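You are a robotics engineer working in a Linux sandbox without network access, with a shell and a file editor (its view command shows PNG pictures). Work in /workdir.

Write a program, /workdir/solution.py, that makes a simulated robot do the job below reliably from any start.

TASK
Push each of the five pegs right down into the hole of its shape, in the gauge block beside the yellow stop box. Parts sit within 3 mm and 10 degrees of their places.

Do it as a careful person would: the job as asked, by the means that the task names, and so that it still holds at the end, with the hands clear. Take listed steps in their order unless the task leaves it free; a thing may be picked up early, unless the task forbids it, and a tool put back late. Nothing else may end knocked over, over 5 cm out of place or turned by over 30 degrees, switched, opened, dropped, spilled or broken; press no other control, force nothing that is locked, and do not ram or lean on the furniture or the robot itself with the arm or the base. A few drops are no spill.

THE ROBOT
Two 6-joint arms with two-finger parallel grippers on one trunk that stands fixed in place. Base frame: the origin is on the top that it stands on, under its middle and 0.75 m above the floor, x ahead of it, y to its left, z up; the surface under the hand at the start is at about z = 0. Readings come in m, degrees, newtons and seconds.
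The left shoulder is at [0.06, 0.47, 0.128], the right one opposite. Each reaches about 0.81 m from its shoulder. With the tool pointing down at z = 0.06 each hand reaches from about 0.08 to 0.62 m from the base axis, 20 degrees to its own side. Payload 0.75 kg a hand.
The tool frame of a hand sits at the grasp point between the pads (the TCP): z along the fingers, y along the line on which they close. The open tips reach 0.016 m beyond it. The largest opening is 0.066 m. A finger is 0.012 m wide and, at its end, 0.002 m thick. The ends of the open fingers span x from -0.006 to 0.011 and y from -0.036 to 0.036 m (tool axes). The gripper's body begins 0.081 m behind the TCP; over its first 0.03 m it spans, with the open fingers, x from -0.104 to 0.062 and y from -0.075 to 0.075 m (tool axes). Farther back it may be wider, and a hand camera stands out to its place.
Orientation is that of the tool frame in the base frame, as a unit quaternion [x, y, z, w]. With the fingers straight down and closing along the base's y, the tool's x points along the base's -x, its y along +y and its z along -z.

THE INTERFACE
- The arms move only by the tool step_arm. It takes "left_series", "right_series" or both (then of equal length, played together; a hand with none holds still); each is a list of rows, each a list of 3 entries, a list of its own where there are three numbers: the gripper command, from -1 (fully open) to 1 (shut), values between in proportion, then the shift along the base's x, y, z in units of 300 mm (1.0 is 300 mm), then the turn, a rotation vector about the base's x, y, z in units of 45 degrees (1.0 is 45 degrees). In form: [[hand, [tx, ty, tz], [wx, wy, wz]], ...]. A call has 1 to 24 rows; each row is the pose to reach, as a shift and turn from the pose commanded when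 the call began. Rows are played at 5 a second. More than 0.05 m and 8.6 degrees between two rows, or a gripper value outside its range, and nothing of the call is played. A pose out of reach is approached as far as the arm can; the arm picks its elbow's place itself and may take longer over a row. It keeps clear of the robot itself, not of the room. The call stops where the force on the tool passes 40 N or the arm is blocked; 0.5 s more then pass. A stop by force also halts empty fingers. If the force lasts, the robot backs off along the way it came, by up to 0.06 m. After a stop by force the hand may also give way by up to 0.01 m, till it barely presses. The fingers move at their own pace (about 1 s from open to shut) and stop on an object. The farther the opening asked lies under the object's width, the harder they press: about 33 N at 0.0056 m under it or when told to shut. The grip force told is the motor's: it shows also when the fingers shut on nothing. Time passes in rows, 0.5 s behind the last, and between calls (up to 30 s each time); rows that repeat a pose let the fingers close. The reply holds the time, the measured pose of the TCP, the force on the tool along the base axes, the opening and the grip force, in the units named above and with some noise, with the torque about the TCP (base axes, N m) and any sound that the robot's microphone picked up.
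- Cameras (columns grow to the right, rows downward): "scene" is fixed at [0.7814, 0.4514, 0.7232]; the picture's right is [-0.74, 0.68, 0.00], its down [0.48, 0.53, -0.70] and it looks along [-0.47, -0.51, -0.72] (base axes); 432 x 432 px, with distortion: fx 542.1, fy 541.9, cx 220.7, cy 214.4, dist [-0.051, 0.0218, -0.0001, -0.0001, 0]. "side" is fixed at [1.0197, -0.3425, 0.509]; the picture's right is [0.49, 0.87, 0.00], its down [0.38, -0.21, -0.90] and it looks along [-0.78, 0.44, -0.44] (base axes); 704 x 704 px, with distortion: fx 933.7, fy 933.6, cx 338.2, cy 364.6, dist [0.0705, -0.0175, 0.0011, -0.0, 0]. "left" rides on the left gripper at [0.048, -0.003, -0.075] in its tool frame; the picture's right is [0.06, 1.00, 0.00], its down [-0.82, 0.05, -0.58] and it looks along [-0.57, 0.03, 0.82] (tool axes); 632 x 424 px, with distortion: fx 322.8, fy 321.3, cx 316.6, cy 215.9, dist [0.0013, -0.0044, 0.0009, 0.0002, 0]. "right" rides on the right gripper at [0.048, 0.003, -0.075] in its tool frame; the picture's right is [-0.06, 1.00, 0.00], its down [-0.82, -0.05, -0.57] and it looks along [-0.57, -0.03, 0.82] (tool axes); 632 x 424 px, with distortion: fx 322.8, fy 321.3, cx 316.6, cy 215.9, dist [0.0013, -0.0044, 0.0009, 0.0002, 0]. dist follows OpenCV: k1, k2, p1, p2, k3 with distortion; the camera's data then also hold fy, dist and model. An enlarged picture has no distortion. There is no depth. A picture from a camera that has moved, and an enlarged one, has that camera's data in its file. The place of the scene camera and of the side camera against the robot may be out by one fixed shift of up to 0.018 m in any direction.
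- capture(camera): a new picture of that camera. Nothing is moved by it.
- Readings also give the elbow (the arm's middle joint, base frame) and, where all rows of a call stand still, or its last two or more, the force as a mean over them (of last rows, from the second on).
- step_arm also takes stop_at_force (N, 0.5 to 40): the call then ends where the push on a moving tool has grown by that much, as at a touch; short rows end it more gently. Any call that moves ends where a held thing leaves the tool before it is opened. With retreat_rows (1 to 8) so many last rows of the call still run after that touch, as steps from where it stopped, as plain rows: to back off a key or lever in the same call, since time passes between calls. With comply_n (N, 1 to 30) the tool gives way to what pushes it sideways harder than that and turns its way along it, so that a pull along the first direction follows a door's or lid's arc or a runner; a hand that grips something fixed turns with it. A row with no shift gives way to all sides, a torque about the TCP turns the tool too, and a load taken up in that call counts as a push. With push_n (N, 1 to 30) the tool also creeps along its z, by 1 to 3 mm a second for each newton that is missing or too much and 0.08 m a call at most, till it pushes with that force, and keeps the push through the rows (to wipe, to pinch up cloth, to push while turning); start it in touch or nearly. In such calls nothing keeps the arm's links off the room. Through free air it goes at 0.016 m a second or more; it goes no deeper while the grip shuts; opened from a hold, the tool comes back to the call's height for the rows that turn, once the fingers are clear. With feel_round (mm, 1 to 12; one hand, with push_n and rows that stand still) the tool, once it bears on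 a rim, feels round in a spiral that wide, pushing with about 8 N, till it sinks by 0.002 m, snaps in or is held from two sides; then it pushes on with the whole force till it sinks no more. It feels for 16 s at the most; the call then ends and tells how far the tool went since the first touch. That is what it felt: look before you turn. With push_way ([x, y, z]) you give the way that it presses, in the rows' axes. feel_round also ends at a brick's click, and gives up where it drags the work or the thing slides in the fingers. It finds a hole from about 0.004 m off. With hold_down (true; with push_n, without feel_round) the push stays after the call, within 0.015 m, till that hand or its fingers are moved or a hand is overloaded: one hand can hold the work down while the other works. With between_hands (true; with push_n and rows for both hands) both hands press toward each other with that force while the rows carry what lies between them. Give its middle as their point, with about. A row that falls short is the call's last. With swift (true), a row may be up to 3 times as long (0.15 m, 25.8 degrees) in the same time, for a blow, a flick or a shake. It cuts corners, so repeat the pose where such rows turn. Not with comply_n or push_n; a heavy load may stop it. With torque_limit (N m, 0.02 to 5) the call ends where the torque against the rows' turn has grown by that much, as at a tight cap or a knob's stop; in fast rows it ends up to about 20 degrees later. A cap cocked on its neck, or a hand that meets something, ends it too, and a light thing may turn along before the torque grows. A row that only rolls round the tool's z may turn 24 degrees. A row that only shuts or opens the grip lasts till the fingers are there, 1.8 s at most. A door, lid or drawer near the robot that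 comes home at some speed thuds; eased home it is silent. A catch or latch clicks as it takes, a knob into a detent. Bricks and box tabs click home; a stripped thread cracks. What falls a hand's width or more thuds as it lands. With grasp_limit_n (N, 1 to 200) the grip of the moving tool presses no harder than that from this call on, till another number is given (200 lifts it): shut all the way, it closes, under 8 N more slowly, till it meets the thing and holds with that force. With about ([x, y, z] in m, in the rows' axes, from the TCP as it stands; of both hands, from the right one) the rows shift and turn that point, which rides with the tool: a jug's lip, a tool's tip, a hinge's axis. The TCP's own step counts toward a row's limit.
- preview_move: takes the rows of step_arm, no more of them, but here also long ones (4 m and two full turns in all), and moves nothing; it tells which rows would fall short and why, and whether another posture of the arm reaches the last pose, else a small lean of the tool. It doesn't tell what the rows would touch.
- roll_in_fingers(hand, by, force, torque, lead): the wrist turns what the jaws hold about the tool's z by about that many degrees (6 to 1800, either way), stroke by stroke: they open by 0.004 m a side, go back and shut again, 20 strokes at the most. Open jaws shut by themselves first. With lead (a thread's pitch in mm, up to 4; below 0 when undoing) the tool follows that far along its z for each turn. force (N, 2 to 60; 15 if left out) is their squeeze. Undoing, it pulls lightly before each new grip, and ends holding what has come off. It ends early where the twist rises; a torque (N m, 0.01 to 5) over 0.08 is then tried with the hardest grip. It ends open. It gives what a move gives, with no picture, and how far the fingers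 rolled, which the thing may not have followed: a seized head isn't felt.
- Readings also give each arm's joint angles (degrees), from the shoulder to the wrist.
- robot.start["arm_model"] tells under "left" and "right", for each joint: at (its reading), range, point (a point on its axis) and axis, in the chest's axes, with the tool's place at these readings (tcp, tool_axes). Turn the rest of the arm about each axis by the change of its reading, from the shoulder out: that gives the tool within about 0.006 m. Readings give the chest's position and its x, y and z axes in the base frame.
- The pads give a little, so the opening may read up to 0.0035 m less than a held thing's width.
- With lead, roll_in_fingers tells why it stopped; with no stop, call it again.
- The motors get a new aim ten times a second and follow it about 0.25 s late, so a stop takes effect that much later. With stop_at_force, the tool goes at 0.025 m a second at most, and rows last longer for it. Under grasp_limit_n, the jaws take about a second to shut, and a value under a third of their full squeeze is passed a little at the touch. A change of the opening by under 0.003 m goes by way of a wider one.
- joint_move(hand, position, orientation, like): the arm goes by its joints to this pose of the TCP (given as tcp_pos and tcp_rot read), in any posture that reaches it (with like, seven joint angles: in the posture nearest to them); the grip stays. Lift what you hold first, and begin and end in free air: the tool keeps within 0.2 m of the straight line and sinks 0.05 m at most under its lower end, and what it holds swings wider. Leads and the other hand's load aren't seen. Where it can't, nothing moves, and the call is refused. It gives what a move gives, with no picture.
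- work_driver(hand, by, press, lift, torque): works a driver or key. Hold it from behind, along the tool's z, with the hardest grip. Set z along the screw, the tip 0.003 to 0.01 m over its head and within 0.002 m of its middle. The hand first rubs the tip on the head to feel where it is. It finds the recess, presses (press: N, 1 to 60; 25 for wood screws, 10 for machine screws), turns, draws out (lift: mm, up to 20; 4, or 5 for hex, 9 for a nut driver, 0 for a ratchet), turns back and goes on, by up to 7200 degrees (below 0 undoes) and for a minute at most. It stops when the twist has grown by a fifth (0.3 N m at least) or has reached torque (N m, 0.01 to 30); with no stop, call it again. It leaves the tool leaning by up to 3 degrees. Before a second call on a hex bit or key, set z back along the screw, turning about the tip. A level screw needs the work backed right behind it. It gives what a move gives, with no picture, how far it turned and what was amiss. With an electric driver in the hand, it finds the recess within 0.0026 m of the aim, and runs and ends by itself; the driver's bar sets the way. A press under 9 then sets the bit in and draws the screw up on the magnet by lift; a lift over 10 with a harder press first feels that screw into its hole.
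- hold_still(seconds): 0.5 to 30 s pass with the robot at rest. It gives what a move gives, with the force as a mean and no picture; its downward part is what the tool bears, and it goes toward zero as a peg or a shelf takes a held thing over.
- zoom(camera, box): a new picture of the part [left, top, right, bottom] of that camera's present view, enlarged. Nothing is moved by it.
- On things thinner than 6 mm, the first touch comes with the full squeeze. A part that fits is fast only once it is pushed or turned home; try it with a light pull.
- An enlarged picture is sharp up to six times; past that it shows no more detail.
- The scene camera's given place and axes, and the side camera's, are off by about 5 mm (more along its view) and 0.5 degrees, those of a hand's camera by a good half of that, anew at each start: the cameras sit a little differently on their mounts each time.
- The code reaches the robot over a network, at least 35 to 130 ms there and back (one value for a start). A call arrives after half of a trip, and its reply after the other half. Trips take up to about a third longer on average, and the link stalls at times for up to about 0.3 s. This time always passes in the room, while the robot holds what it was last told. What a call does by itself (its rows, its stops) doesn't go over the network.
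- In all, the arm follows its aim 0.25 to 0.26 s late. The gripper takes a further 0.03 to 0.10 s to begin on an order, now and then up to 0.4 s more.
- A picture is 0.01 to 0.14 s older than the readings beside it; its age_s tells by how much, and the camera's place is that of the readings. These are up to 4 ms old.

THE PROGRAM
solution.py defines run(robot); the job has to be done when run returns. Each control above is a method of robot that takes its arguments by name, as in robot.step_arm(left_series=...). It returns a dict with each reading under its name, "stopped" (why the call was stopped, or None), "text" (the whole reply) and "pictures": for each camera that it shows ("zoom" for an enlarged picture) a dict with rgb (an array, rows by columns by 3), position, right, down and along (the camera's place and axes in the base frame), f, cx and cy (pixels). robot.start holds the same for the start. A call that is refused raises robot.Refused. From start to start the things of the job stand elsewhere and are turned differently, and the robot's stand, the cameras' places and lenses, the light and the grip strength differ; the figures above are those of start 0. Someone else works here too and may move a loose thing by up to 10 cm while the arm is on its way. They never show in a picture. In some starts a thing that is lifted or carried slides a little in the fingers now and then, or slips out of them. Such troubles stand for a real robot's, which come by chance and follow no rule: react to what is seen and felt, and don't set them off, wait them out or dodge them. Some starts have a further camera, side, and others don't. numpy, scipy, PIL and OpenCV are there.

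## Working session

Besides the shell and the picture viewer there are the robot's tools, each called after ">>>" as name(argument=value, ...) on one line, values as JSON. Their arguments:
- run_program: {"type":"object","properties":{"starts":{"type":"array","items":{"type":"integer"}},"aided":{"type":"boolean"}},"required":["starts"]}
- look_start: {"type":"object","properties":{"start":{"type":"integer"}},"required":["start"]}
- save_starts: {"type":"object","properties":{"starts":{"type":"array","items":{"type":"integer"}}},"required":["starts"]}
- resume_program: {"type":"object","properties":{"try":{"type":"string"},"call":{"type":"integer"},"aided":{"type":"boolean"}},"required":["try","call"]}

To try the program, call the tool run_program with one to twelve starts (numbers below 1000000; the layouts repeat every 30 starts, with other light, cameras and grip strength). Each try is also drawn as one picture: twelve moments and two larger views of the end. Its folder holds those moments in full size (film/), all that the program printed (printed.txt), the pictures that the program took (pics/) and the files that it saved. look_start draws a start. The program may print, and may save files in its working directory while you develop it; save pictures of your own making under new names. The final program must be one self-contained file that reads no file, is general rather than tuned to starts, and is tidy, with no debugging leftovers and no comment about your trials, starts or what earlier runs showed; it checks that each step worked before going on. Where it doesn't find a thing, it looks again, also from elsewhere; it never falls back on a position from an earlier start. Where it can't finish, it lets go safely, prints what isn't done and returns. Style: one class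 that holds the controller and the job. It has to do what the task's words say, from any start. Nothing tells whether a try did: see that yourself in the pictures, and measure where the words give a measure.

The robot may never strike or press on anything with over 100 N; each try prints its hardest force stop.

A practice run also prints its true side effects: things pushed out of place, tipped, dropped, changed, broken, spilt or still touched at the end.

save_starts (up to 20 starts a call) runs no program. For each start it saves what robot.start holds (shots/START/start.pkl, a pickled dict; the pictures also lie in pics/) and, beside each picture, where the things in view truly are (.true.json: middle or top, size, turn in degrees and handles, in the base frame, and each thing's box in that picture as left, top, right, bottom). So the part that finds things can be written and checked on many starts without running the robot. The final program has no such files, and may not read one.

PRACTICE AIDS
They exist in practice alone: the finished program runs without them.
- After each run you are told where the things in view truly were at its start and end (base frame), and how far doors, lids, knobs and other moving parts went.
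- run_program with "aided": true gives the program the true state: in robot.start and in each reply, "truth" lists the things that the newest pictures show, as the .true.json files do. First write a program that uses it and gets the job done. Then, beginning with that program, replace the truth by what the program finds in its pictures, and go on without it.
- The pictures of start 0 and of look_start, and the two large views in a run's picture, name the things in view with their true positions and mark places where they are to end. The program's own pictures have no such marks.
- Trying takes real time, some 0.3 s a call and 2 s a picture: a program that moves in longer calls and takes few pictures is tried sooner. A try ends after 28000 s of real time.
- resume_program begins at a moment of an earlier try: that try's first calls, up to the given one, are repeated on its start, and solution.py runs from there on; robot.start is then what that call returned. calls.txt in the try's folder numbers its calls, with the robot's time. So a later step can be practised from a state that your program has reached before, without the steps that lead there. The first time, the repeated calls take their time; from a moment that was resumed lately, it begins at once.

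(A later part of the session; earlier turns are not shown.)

```bash
cd /workdir && ls && cat build.sh && wc -l src/*.py && cat src/geo.py src/shapes.py
```

```text
__pycache__
a1.py
a2.py
a3.py
a4.py
a5.py
a6.py
base.py
build.sh
bundle.py
dev.py
e1.py
e2.py
e3.py
e4.py
e5.py
e6.py
exp1.py
final.py
kin.py
lay.py
mont.py
off.py
pics
rect.py
rep.py
runs
shots
show.py
solution.py
src
src_v1
src_v2
start0
sub.py
t1.py
t10.py
t11.py
t12.py
t13.py
t14.py
t2.py
t20.py
t21.py
t22.py
t3.py
t4.py
t5.py
t6.py
t7.py
t8.py
t9.py
v
#!/bin/bash
cd /workdir/src
cat geo.py shapes.py vision.py parts.py job1.py job2.py job3.py > ../final.py
if [ "$1" = final ]; then cp ../final.py ../solution.py; else cat ../final.py hook.py > ../solution.py; fi
if [ -n "$1" ] && [ "$1" != final ]; then sed -i "s/^MODE = ''/MODE = '$1'/" ../solution.py; fi
python3 -m py_compile ../solution.py
   68 src/dev0.py
  183 src/geo.py
   99 src/hook.py
  239 src/job1.py
  293 src/job2.py
  376 src/job3.py
  140 src/parts.py
  108 src/shapes.py
  187 src/vision.py
 1693 total
"""Push the five pegs into the holes of the gauge block.

Models of the parts are fitted to the edges in enlarged pictures. The fixed camera gives the layout,
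the hand cameras correct the arms' readings, and the joints are aimed past their friction.
"""
from contextlib import suppress
from itertools import product
from types import SimpleNamespace as Record

import cv2
import numpy as np
from scipy.spatial import ConvexHull
from scipy.spatial.transform import Rotation

DEG = np.pi / 180
MM = 1e-3
UP = np.array([0.0, 0.0, 1.0])
HANDS = ("left", "right")


# ---------------------------------------------------------------- rigid motions

def turn(axis, angle):
    """Rotation matrices about the x, y or z axis (0, 1, 2), for one angle or many."""
    angle = np.asarray(angle, float)
    i, j = (axis + 1) % 3, (axis + 2) % 3
    rot = np.zeros(angle.shape + (3, 3))
    rot[..., axis, axis] = 1
    rot[..., i, i] = rot[..., j, j] = np.cos(angle)
    rot[..., j, i] = np.sin(angle)
    rot[..., i, j] = -np.sin(angle)
    return rot


def pose(position=(0, 0, 0), rot=np.eye(3)):
    """Homogeneous transforms from positions and rotation matrices."""
    position, rot = np.asarray(position, float), np.asarray(rot)
    out = np.zeros(np.broadcast_shapes(position.shape[:-1], rot.shape[:-2]) + (4, 4))
    out[..., :3, :3], out[..., :3, 3], out[..., 3, 3] = rot, position, 1
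    return out


def inv(frame):
    return np.linalg.inv(frame)


def carry(frame, points):
    return np.asarray(points) @ frame[:3, :3].T + frame[:3, 3]


def shifted(frame, by):
    out = frame.copy()
    out[..., :3, 3] += by
    return out


def nudged(frame, step):
    """Frames shifted by step[:3] and turned about their origins by step[3:] (outer axes)."""
    rot = Rotation.from_rotvec(step[..., 3:].reshape(-1, 3)).as_matrix().reshape(step.shape[:-1] + (3, 3))
    return pose(frame[..., :3, 3] + step[..., :3], rot @ frame[..., :3, :3])


def gap(frame, origin):
    """The step that nudges origin onto frame."""
    rot = frame[..., :3, :3] @ np.swapaxes(origin[..., :3, :3], -1, -2)
    return np.concatenate([frame[..., :3, 3] - origin[..., :3, 3], Rotation.from_matrix(rot).as_rotvec()], -1)


def spun(frame, degrees, axis=2):
    """The frame turned about one of its own axes, by each of the angles."""
    return frame @ pose(rot=turn(axis, np.multiply(degrees, DEG)))


def slack(shift, turning, rise=None, tipping=None):
    """Six standard deviations of a pose, from millimetres and degrees."""
    rise, tipping = shift if rise is None else rise, turning if tipping is None else tipping
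    return np.r_[np.array([shift, shift, rise]) * MM, np.array([tipping, tipping, turning]) * DEG]


def backed(tool, distance):
    return tool @ pose([0, 0, -distance])


def around(point, width, height):
    """The corners of a box reaching so far to each side of a point, and so far up and down."""
    return np.asarray(point) + np.array(list(product((-1, 1), repeat=3))) * [width, width, height]


def norm(vectors):
    return np.linalg.norm(vectors, axis=-1)


def unit(vectors):
    return vectors / np.maximum(norm(vectors), 1e-12)[..., None]


def wrap(angle, period=2 * np.pi):
    return (angle + period / 2) % period - period / 2


def heading_of(vector):
    return np.arctan2(vector[1], vector[0])


def yaw_of(frame):
    return np.arctan2(frame[1, 0] - frame[0, 1], frame[0, 0] + frame[1, 1])


def tool_rot(heading, tilt):
    """Fingers tilted from straight down toward the heading; the camera is behind them."""
    return turn(2, heading) @ turn(1, np.pi - np.asarray(tilt))


# ---------------------------------------------------------------- arm kinematics
# Joints: waist heading, upper arm from vertical, elbow bend, forearm roll, wrist bend, tool roll.

UPPER_ARM, FOREARM, WRIST = 0.30594, 0.300, 0.19975
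MOVING_JOINTS = [0, 1, 3, 4, 5, 6]
JOINT_ZERO = np.array([0, 11.23, -11.24, 0, 0, 0]) * DEG
JOINT_LOW = np.array([-150, -60, 7, -165, 8, -170]) * DEG
JOINT_HIGH = np.array([150, 79, 150, 165, 123, 170]) * DEG
JOINT_STIFFNESS = np.array([130, 130, 300, 35, 190, 12.0])
JOINT_LAG = np.array([[0.17, 2.4, 0.6, 0.15, 0.45, 0.3], [-0.15, 0.4, -0.15, -0.15, -0.05, -0.25]]) * DEG


def forward(shoulder, q):
    """Tool pose, elbow, wrist and the six joint axes for one posture or many."""
    q = np.asarray(q)
    waist = turn(2, q[..., 0])
    upper = waist @ turn(1, q[..., 1])
    fore = upper @ turn(1, q[..., 2])
    hand = fore @ turn(2, q[..., 3]) @ turn(1, q[..., 4])
    elbow = shoulder + UPPER_ARM * upper[..., 2]
    wrist = elbow + FOREARM * fore[..., 2]
    tool = pose(wrist + WRIST * hand[..., 2], hand @ turn(2, q[..., 5]))
    axes = np.stack([waist[..., 2], waist[..., 1], waist[..., 1], fore[..., 2], hand[..., 1], hand[..., 2]], -2)
    return tool, elbow, wrist, axes


def jacobian(shoulder, q):
    tool, elbow, wrist, axes = forward(shoulder, q)
    pivots = np.stack(np.broadcast_arrays(shoulder, shoulder, elbow, wrist, wrist, wrist), -2)
    levers = tool[..., None, :3, 3] - pivots
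    return np.swapaxes(np.concatenate([np.cross(axes, levers), axes], -1), -1, -2)


def inverse(shoulder, tool):
    """Elbow-up postures for one tool pose or many; the arm stops just short of full stretch."""
    reach = tool[..., :3, 3] - WRIST * tool[..., :3, 2] - shoulder
    cosine = (norm(reach) ** 2 - UPPER_ARM ** 2 - FOREARM ** 2) / (2 * UPPER_ARM * FOREARM)
    bend = np.arccos(np.clip(cosine, -1, np.cos(6 * DEG)))
    waist = np.arctan2(reach[..., 1], reach[..., 0])
    upper = (np.arctan2(norm(reach[..., :2]), reach[..., 2])
             - np.arctan2(FOREARM * np.sin(bend), UPPER_ARM + FOREARM * np.cos(bend)))
    m = np.swapaxes(turn(2, waist) @ turn(1, upper + bend), -1, -2) @ tool[..., :3, :3]
    return np.stack([waist, upper, bend, np.arctan2(m[..., 1, 2], m[..., 0, 2]),
                     np.arccos(np.clip(m[..., 2, 2], -1, 1)), np.arctan2(m[..., 2, 1], -m[..., 2, 0])], -1)


def within_limits(q):
    return np.all((q >= JOINT_LOW) & (q <= JOINT_HIGH), axis=-1)


def strain(q):
    """A cost that grows toward full stretch, a straight wrist and the joints' stops."""
    spare = (UPPER_ARM + FOREARM) * (1 - np.cos(q[..., 2] / 2))
    near_stop = np.minimum(q - JOINT_LOW, JOINT_HIGH - q)[..., [0, 1, 3, 4, 5]]
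    cost = (np.maximum(0, 5 - spare / (5.5 * MM)) ** 2 + (q[..., 3] / 2) ** 2 + (q[..., 5] / 3) ** 2
            + (np.maximum(0, 2.5 - near_stop / (6 * DEG)) ** 2).sum(-1))
    return np.where(within_limits(q), cost, np.inf)


def error_basis(shoulder, q):
    """How offsets of the joints and of the arm's foot show at the tool."""
    joints = jacobian(shoulder, q) * np.array([1, 1, 1.5, 2.5, 2.5, 2.5]) * DEG
    return np.concatenate([joints, np.broadcast_to(np.diag(slack(8, 0.7)), joints.shape)], -1)


def nearness(q, others):
    """How far the part of a pose error that the basis does not explain carries between postures."""
    apart = norm((q[..., None, :] - others) * [1, 1, 1, 0.5, 0.5, 0.3])
    return 0.85 * np.exp(-0.5 * (apart / (30 * DEG)) ** 2) + 0.15 * np.exp(-apart / (10 * DEG))


# ---------------------------------------------------------------- shapes

def ring(radius, degrees):
    return radius * np.c_[np.cos(np.multiply(degrees, DEG)), np.sin(np.multiply(degrees, DEG))]


def cut_rectangle(length, width, cut):
    x, y = length / 2, width / 2
    half = np.array([[x, cut - y], [x, y - cut], [x - cut, y], [cut - x, y]])
    return np.vstack([half, -half])


def side_normals(outline):
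    return unit(np.roll(outline, -1, 0) - outline) @ [[0, -1], [1, 0]]


def widened(outline, by):
    after = side_normals(outline)
    before = np.roll(after, 1, 0)
    return outline + by * (before + after) / (1 + (before * after).sum(1))[:, None]


def at_height(outline, z):
    return np.c_[outline, np.full(len(outline), z)]


def hull(corners):
    """A convex solid: its corners, and its faces as rows of outward normal and offset."""
    return Record(corners=corners, faces=np.unique(ConvexHull(corners).equations.round(7), axis=0))


def slab(outline, bottom, top):
    return hull(np.vstack([at_height(outline, bottom), at_height(outline, top)]))


def box(x, y, z):
    return hull(np.array(list(product(x, y, z))) * MM)


def skin(shape, spacing):
    """Points spread over the surface of a convex solid."""
    points = []
    for a, b, c in shape.corners[ConvexHull(shape.corners).simplices]:
        n = int(max(norm(b - a), norm(c - a), norm(c - b)) / spacing * 1.5) + 1
        points += [a + (b - a) * i / n + (c - a) * j / n for i in range(n + 1) for j in range(n + 1 - i)]
    points = np.vstack([shape.corners, points])
    return np.vstack([shape.corners, points[np.unique(np.floor(points / spacing), axis=0, return_index=True)[1]]])


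def clearance(points, bodies):
    """The least distance from the points to the table and the bodies; far ones count as 50 mm."""
    least = min(points[:, 2].min(), 50 * MM)
    for body in bodies:
        corners = carry(body.frame, body.shape.corners)
        near = points[np.all((points > corners.min(0) - max(least, 0)) & (points < corners.max(0) + max(least, 0)), 1)]
        if len(near):
            faces = body.shape.faces
            least = min(least, (carry(inv(body.frame), near) @ faces[:, :3].T + faces[:, 3]).max(1).min())
    return least


def edge_points(starts, ends, first, second, inside, spacing=1.5 * MM):
    """Along straight edges: point, direction, the normals of both faces, and a point inside the part."""
    rows = []
    for a, b, m, n in zip(*np.broadcast_arrays(starts, ends, first, second)):
        count = max(1, round(norm(b - a) / spacing))
        rows += [[a + (b - a) * (k + 0.5) / count, unit(b - a), m, n, inside] for k in range(count)]
    return np.array(rows)


def loop_points(outline, z, *rest):
    corners = at_height(outline, z)
    return edge_points(corners, np.roll(corners, -1, 0), *rest)


def bar_edges(shape, spacing):
    """The top and the foot of a slab."""
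    outline, (bottom, top) = shape.corners[:len(shape.corners) // 2, :2], shape.corners[[0, -1], 2]
    sides, middle = at_height(side_normals(outline), 0), shape.corners.mean(0)
    return np.vstack([loop_points(outline, top, UP, sides, middle, spacing),
                      loop_points(outline, bottom, sides, -UP, middle, spacing)])


def peg_shape(outline, length, bevel):
    """A prism standing on its origin, bevelled at both ends."""
    sides, middle = at_height(side_normals(outline), 0), UP * length / 2
    face, low, high = widened(outline, -bevel), at_height(outline, bevel), at_height(outline, length - bevel)
    shape = hull(np.vstack([at_height(face, 0), low, high, at_height(face, length)]))
    edges = [edge_points(low, high, sides, np.roll(sides, 1, 0), middle, 2 * MM)]
    for end, inner, out in ((0, bevel, -UP), (length, length - bevel, UP)):
        slopes = unit(sides + out)
        edges += [loop_points(face, end, out, slopes, middle), loop_points(outline, inner, slopes, sides, middle)]
    shape.edges = np.vstack(edges)
    return shape


def block_shape(outline, height, holes, chamfer):
    """A block hanging from its origin, with the two rims of each chamfered hole."""
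    shape = slab(outline, -height, 0)
    rims = [loop_points(outline, 0, UP, UP, UP * 0, 6 * MM)]
    for hole in holes:
        slopes, middle = unit(UP - at_height(side_normals(hole), 0)), np.r_[hole.mean(0), 0]
        rims += [loop_points(widened(hole, chamfer), 0, UP, -UP, middle),
                 loop_points(hole, -1.25 * chamfer, slopes, slopes, middle)]
    shape.edges = np.vstack(rims)
    return shape
```

```bash
cd /workdir && cat src/vision.py src/parts.py
```

```text
# ---------------------------------------------------------------- vision
# A body is a Record with a frame and a shape; a view is a Record with a frame and a picture.

def camera_frame(picture):
    axes = np.array([picture["right"], picture["down"], picture["along"]]).T
    return pose(picture["position"], Rotation.from_matrix(axes).as_matrix())


def make_view(picture, frame):
    image = cv2.GaussianBlur(np.asarray(picture["rgb"], np.float32) / 255, (0, 0), 0.9)
    grain = np.percentile(norm(np.diff(image, axis=1)), 40)
    return Record(image=image, f=picture["f"], centre=np.array([picture["cx"], picture["cy"]]),
                  frame=frame, faint=max(4 * grain, 0.012))


def project(view, points):
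    local = carry(inv(view.frame), points)
    return view.centre + view.f * local[..., :2] / np.maximum(local[..., 2:], 1e-3)


def cast(view, pixels, z):
    """Where the rays through these pixels meet a level plane."""
    flat = (np.asarray(pixels, float) - view.centre) / view.f
    rays = np.concatenate([flat, np.ones_like(flat[..., :1])], -1) @ view.frame[:3, :3].T
    return view.frame[:3, 3] + rays * (z - view.frame[2, 3]) / np.minimum(rays[..., 2:], -1e-3)


def in_picture(view, pixels, border=0):
    return np.all((pixels > border) & (pixels < np.array(view.image.shape[1::-1]) - 1 - border), axis=-1)


def sample(image, pixels):
    return cv2.remap(image, np.asarray(pixels, np.float32), None, cv2.INTER_LINEAR, borderMode=cv2.BORDER_REPLICATE)


def hidden(eye, points, bodies, margin):
    """Which points have one of the bodies, grown by the margin, between them and the eye."""
    out = np.zeros(len(points), bool)
    for body in bodies:
        local, faces = inv(body.frame), body.shape.faces
        start = carry(local, eye)
        slope = (carry(local, points) - start) @ faces[:, :3].T + 1e-12
        reach = (margin - faces[:, 3] - faces[:, :3] @ start) / slope
        enter = np.where(slope < 0, reach, 0).max(1)
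        out |= enter < np.where(slope > 0, reach, 1).min(1).clip(max=1)
    return out


def visible_edges(view, shape, frame, blockers=(), border=3):
    """The edge points that face the camera, with their outward normals in the picture."""
    edges = shape.edges @ frame[:3, :3].T
    points, eye = edges[:, 0] + frame[:3, 3], view.frame[:3, 3]
    facing = np.einsum("nk,njk->nj", unit(eye - points), edges[:, 2:4]) > 0.02
    crease = (edges[:, 2] * edges[:, 3]).sum(1)
    outline = facing[:, 0] != facing[:, 1]
    pixels = project(view, points)
    keep = (outline | facing[:, 0] & ((crease < 0.8) | (crease > 0.999))) & in_picture(view, pixels, border)
    keep[keep] = ~hidden(eye, points[keep], blockers, 1 * MM)
    edges, points, pixels, outline = edges[keep], points[keep], pixels[keep], outline[keep]
    along = project(view, points + edges[:, 1] * MM) - pixels
    normals = unit(along) @ [[0, -1], [1, 0]]
    normals *= np.where((normals * (pixels - project(view, edges[:, 4] + frame[:3, 3]))).sum(1) < 0, -1, 1)[:, None]
    weights = np.minimum(1, 1.5 * norm(along) * norm(points - eye) / (view.f * MM)) * np.where(outline, 1, 0.6)
    return Record(points=points, pixels=pixels, normals=normals, outline=outline, weights=weights)


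def edge_offsets(view, seen, width):
    """For each edge point: how far along its normal the picture has an edge, and how surely."""
    steps = np.arange(-int(2.5 * width) - 3, int(2.5 * width) + 4)
    line = seen.pixels[:, None] + steps[:, None] * seen.normals[:, None]
    aside = (seen.normals @ [[0, -1], [1, 0]])[:, None] * 1.5
    left, middle, right = (sample(view.image, line + k * aside) for k in (-1, 0, 1))
    profile = (left + middle + right) / 3
    slope = norm(profile[:, 2:] - profile[:, :-2]) / 2
    clean = np.maximum(slope - norm(left - right)[:, 1:-1] / 3, 0)[:, 1:-1]
    before, here, after = slope[:, :-2], slope[:, 1:-1], slope[:, 2:]
    offsets = steps[2:-2] + 0.5 * (after - before) / np.maximum(2 * here - before - after, 1e-6)
    chance = ((here > before) & (here >= after)) * clean / (clean + view.faint) * np.exp(-0.5 * (offsets / width) ** 2)
    total = chance.sum(1)
    return (chance * offsets).sum(1) / np.maximum(total, 1e-9), total / (total + 0.25)


def fit(sights, free, widths=(6, 5, 4, 3, 3, 2.2, 2.2, 1.6, 1.6, 1.2, 1.2, 1.2)):
    """Move views and bodies until model edges lie on picture edges.

    sights: (view, body, blockers); free: (view or body, its six standard deviations).
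    """
    place = {id(thing): slice(6 * k, 6 * k + 6) for k, (thing, _) in enumerate(free)}
    priors = [thing.frame for thing, _ in free]
    stiffness = 1 / np.concatenate([deviation for _, deviation in free]) ** 2
    for width in widths:
        normal = np.diag(stiffness)
        pull = stiffness * np.concatenate([gap(prior, thing.frame) for prior, (thing, _) in zip(priors, free)])
        for view, body, blockers in sights:
            seen = visible_edges(view, body.shape, body.frame, blockers)
            if len(seen.points) == 0:
                continue
            offsets, trust = edge_offsets(view, seen, width)
            local = carry(inv(view.frame), seen.points)
            across = np.c_[seen.normals, -(seen.normals * local[:, :2]).sum(1) / local[:, 2]]
            across = view.f / local[:, 2:] * across @ view.frame[:3, :3].T
            rows = np.zeros((len(local), len(stiffness)))
            for thing, sign in ((body, 1), (view, -1)):
                if id(thing) in place:
                    rows[:, place[id(thing)]] = sign * np.c_[across, np.cross(seen.points - thing.frame[:3, 3], across)]
            weights = trust * seen.weights / (2 + width) ** 2
            normal += rows.T @ (weights[:, None] * rows)
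            pull += rows.T @ (weights * offsets)
        step = np.linalg.solve(normal, pull)
        for thing, _ in free:
            thing.frame = nudged(thing.frame, step[place[id(thing)]])


def tint(image, colour):
    """How much each pixel looks like a peg of this colour; with no colour, how dark it is."""
    if colour is None:
        return -np.log(image.mean(2) + 0.03) / 1.2
    hue, saturation, _ = cv2.split(cv2.cvtColor(image, cv2.COLOR_RGB2HSV))
    off = np.abs(wrap(hue - colour.hue, 360)) / colour.spread
    return np.clip(2 - off, 0, 1) * np.clip((saturation - colour.pale) / 0.15, 0, 1)


def match(view, body, blockers=()):
    """How well a body lies in a view: the share of its edges found, and its contrast in colour."""
    seen = visible_edges(view, body.shape, body.frame, blockers)
    if seen.outline.sum() < 12:
        return Record(edges=0, contrast=0, score=0, count=0)
    edges = np.average(edge_offsets(view, seen, 1.0)[1], weights=seen.weights) / 0.8
    step = seen.normals * (2.5 * MM * view.f / norm(seen.points - view.frame[:3, 3]))[:, None]
    inside, outside = tint(sample(view.image, np.array([seen.pixels - step, seen.pixels + step])), body.colour)
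    contrast = np.average((inside - outside).clip(-1, 1), weights=seen.weights * seen.outline)
    return Record(edges=edges, contrast=contrast, score=edges + contrast / 2, count=seen.weights.sum())


def search(view, body, frames, reach, blockers, grain, keep, level):
    """Slide each guessed pose of a body across the picture; return the best poses."""
    eye = view.frame[:3, 3]
    pixel = np.median(norm(np.asarray(frames)[:, :3, 3] - eye)) / view.f
    scale = min(1.0, pixel / grain)
    span = max(2, round(reach * scale / pixel))
    image = cv2.resize(cv2.GaussianBlur(view.image, (0, 0), 0.4 / scale), None, fx=scale, fy=scale)
    dx, dy = (cv2.Sobel(image, -1, *order, scale=1 / 8) for order in ((1, 0), (0, 1)))
    cue = cv2.GaussianBlur(tint(image, body.colour), (0, 0), 0.8)
    grid = np.stack(np.meshgrid(np.arange(image.shape[1]), np.arange(image.shape[0])), -1)
    layers = []
    for cos, sin in ring(1, np.arange(16) * 22.5).astype(np.float32):
        clean = np.maximum(norm(dx * cos + dy * sin) - norm(dy * cos - dx * sin), 0)
        edge = cv2.GaussianBlur(clean / (clean + 0.03), (0, 0), 0.7)
        step = 2.5 * np.array([cos, sin])
        layers += [edge, edge + (sample(cue, grid - step) - sample(cue, grid + step)).clip(-1, 1)]
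    layers = np.pad(np.array(layers), ((0, 0), (2 * span,) * 2, (2 * span,) * 2), constant_values=0.1)
    windows = np.lib.stride_tricks.sliding_window_view(layers, (2 * span + 1,) * 2, (1, 2))
    found = []
    for frame in frames:
        seen = visible_edges(view, body.shape, frame, blockers, border=(1 - span) / scale)
        if len(seen.points) < 20:
            continue
        way = np.round(np.arctan2(seen.normals[:, 1], seen.normals[:, 0]) / (22.5 * DEG)).astype(int) % 16
        u, v = (np.round((seen.pixels + 0.5) * scale - 0.5).astype(int) + span).T
        u, v = u.clip(0, windows.shape[2] - 1), v.clip(0, windows.shape[1] - 1)
        scores = np.tensordot(np.float32(seen.weights / (seen.weights.sum() + 10)),
                              windows[2 * way + seen.outline, v, u], 1)
        middle = seen.points.mean(0)
        for _ in range(min(keep, 2)):
            row, column = np.unravel_index(scores.argmax(), scores.shape)
            slide = view.frame[:3, :2] @ [column - span, row - span] * ((middle - eye) @ view.frame[:3, 2])
            slide /= scale * view.f
            if level:
                ray = middle + slide - eye
                slide -= ray * slide[2] / min(ray[2], -0.01)
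            found.append((scores[row, column], shifted(frame, slide)))
            scores[max(row - 4, 0):row + 5, max(column - 4, 0):column + 5] = -1
    return [frame for _, frame in sorted(found, key=lambda item: -item[0])[:keep]]


def locate(view, body, guesses, reach, freedom, blockers=(), grain=0.8 * MM, keep=3):
    """Search for a body and fit the best candidates; return the best match, with its frame."""
    best = Record(edges=0, contrast=0, score=0, count=0, frame=body.frame)
    for frame in search(view, body, guesses, reach, blockers, grain, keep, level=freedom[2] < freedom[0]):
        trial = Record(shape=body.shape, colour=body.colour, frame=frame)
        fit([(view, trial, blockers)], [(trial, freedom)])
        found = match(view, trial, blockers)
        if found.score > best.score:
            best = Record(**vars(found), frame=trial.frame)
    return best


# ---------------------------------------------------------------- the parts

PEG_LENGTH, PEG_BEVEL, CHAMFER, PLAY = 55 * MM, 0.9 * MM, 0.95 * MM, 0.35 * MM
PLATE_TOP, BLOCK_TOP, HOLE_DEPTH = 32 * MM, 56 * MM, 18 * MM
END_FOR_END = pose([0, 0, PEG_LENGTH], turn(0, np.pi))
ENTERED, SEATED = 4 * MM, HOLE_DEPTH - 1.5 * MM


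def peg_kind(outline, symmetry, colour, place, twist, closings):
    """closings: the lines along which the fingers may close (degrees), each with its cost."""
    return Record(outline=outline * MM, symmetry=symmetry, shape=peg_shape(outline * MM, PEG_LENGTH, PEG_BEVEL),
                  colour=Record(**dict(zip(("hue", "spread", "pale"), colour))), closings=closings,
                  hole=pose([place * MM, 0, 0], turn(2, twist * DEG)))


KINDS = {
    "triangular": peg_kind(ring(16.4, [0, 120, 240]), 3, (2, 8, 0.35), -88, -20,
                           {0: 0, 60: 0, 120: 0, 30: 7, 90: 7, 150: 7}),
    "square": peg_kind(ring(200 ** 0.5, [45, 135, 225, 315]), 4, (222, 20, 0.15), -44, 35,
                       {0: 0, 90: 0, 45: 4, 135: 4}),
    "hexagonal": peg_kind(ring(13.5, np.arange(6) * 60), 6, (120, 35, 0.15), 0, -10,
                          {30: 0, 90: 0, 150: 0, 0: 4, 60: 4, 120: 4}),
    "half-round": peg_kind(ring(13.9, np.linspace(-115.5, 115.5, 11)) - [3.9, 0], 1, (292, 34, 0.15), 44, 70,
                           {0: 0, 90: 1, 72: 3, 108: 3}),
    "flat": peg_kind(cut_rectangle(28, 12, 3), 2, (22, 5, 0.52), 88, 125, {90: 0, 0: 1, 20: 8, 160: 8}),
}
BLOCK = block_shape(cut_rectangle(229, 54.6, 3.7) * MM, BLOCK_TOP - PLATE_TOP,
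                    [carry(kind.hole, at_height(widened(kind.outline, PLAY), 0))[:, :2] for kind in KINDS.values()],
                    CHAMFER)
RACK_TOP, POCKET_DEPTH = 14 * MM, 10 * MM
RACK = slab(cut_rectangle(260, 50, 4) * MM, 0, RACK_TOP)
RACK.edges = bar_edges(RACK, 4 * MM)

# The plate is found by its two near handles; its origin lies between them.
HANDLES = [slab((cut_rectangle(26, 130, 5) + [0, y]) * MM, 36 * MM, 68 * MM) for y in (-226, 226)]
HANDLE_MARKS = Record(edges=np.vstack([bar_edges(handle, 4 * MM) for handle in HANDLES]))
HANDLE_COLOUR = Record(hue=14, spread=5, pale=0.6)
PLATE = box((-24, 476), (-398, 398), (0, 32))
PLATE_FITTINGS = [box((-15, 15), (y - 67, y + 67), (0, 72)) for y in (-226, 226)]
STOP_BOX = box((15, 125), (160, 295), (0, 132))
POLE = slab(ring(55, np.arange(8) * 45) * MM, 0, 0.8)


def is_lying(frame):
    return frame[2, 2] < np.cos(30 * DEG)


def middle_of(frame):
    return carry(frame, UP * PEG_LENGTH / 2)


def lying_poses(kind, point, headings, slopes=(0,)):
    """The ways in which a peg can lie, flat or propped up, with its middle over a point of the ground."""
    poses = []
    for normal, slope in product(side_normals(kind.outline)[:len(kind.outline) // kind.symmetry], slopes):
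        on_face = pose(UP * (kind.outline @ normal).max(), turn(1, np.pi / 2) @ turn(2, -heading_of(normal)))
        propped = pose([-PEG_LENGTH / 2 * np.cos(slope * DEG), 0, 0], turn(1, -slope * DEG))
        poses.append(spun(pose(point), headings) @ propped @ on_face)
    return np.vstack(poses)


# ---------------------------------------------------------------- the gripper, in tool axes

FULL_OPENING, FULL_SQUEEZE, LIGHT_SQUEEZE = 66 * MM, 200, 8
FINGERS = [hull(MM * np.array([[x, side * y, z] for xs, thick, z in (((-1, 10), 2, 14.8), ((-18, 27), 16, -55),
                                                                    ((-18, 27), 26, -81))
                               for x in xs for y in (0, thick)])) for side in (-1, 1)]
HAND_BODY = [box((-28, 28), (-75, 75), (-81, -112)), box((28, 66), (-14, 14), (-72, -102)),
             box((-104, -28), (-28, 28), (-95, -160)), box((-32, 32), (-32, 32), (-112, -235))]
FINGER_SKINS = [skin(finger, 5 * MM) for finger in FINGERS]
HAND_SKIN = np.vstack([skin(part, 10 * MM) for part in HAND_BODY])


def opened(width):
    return min(width + 16 * MM, FULL_OPENING)


def finger_points(tool, opening):
    return carry(tool, np.vstack([points + [0, side * opening / 2, 0] for side, points in zip((-1, 1), FINGER_SKINS)]))


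def hand_points(tool, opening):
    return np.vstack([finger_points(tool, opening), carry(tool, HAND_SKIN)])


def hand_bodies(tool, opening):
    fingers = [Record(shape=finger, frame=tool @ pose([0, side * opening / 2, 0]))
               for side, finger in zip((-1, 1), FINGERS)]
    return fingers + [Record(shape=part, frame=tool) for part in HAND_BODY]


def finger_marks(opening):
    """The outlines of both fingertips as the hand's own camera sees them."""
    edges = []
    for side in (-1, 1):
        start, end, inside = (np.array([[x, side * (opening / MM / 2 + y), z] for x, y, z in rows]) * MM for rows in (
            [(9.55, 0, 14.8), (-0.3, 0, 14.8), (9.55, 2, 14.8)], [(-0.3, 0, 14.8), (-8.2, 0, -30), (19, 7.5, -20)],
            [(4, 0, 0)]))
        edges.append(edge_points(start, end, -UP, UP, inside[0]))
    return Record(shape=Record(edges=np.vstack(edges)), colour=None, frame=np.eye(4))


def crowding(obstacles, tool, opening, skimming=False):
    """A cost for how near a hand comes to other things at a pose and on its way there; it may skim the ground."""
    rooms = [clearance(hand_points(backed(tool, back), opening), obstacles) + back / 20
             for back in np.array([0, 8, 20, 45] if skimming else [0, 20, 45]) * MM]
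    lacking = (0.3 if skimming else 2.5) - min(rooms) / MM
    return max(0, 2.5 - min(rooms[-3:]) / (4 * MM)) ** 2 + (lacking > 0) * (30 + 5 * lacking ** 2)


def grasp_table(rows):
    """Grasps as tool poses in the peg's frame, each with its width, its tilt and a cost for a poor seat."""
    return Record(**dict(zip(("frames", "widths", "tilts", "flaws"), map(np.array, zip(*rows)))))


def side_grasps(kind):
    """Ways to hold a peg by its sides, near its top."""
    rows = []
    for (line, cost), flip, tilt in product(kind.closings.items(), (0, 180), range(-65, 81, 5)):
        across = kind.outline @ ring(1, [line])[0]
        ends = [kind.outline[np.abs(across - end) < 0.3 * MM].mean(0) for end in (across.min(), across.max())]
        rot = tool_rot((line + flip - 90) * DEG, tilt * DEG)
        pinch = np.array([3, 0, np.interp(tilt, (40, 60), (5, 9))]) * MM
        frame = pose(np.r_[np.mean(ends, 0), PEG_LENGTH - 11 * MM] - rot @ pinch, rot)
        rows.append((frame, np.ptp(across), tilt * DEG, cost))
    return grasp_table(rows)


def end_grasps():
    """Ways to hold a peg by its two end faces."""
    rots = [tool_rot(heading * DEG, np.pi / 2) @ turn(2, roll * DEG)
            for heading, roll in product(range(0, 360, 10), (-90, 90))]
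    return grasp_table((pose(UP * PEG_LENGTH / 2 - rot @ [4.5 * MM, 0, 9 * MM], rot), PEG_LENGTH, np.pi / 2, 0)
                       for rot in rots)


def meeting_pose(side):
    """Where the left (1) or right (-1) hand holds out a peg for the other, its fingers one above the other."""
    return spun(pose([0.3, 0, 0.14], tool_rot(-side * np.pi / 2, 70 * DEG)), -side * 90)
```

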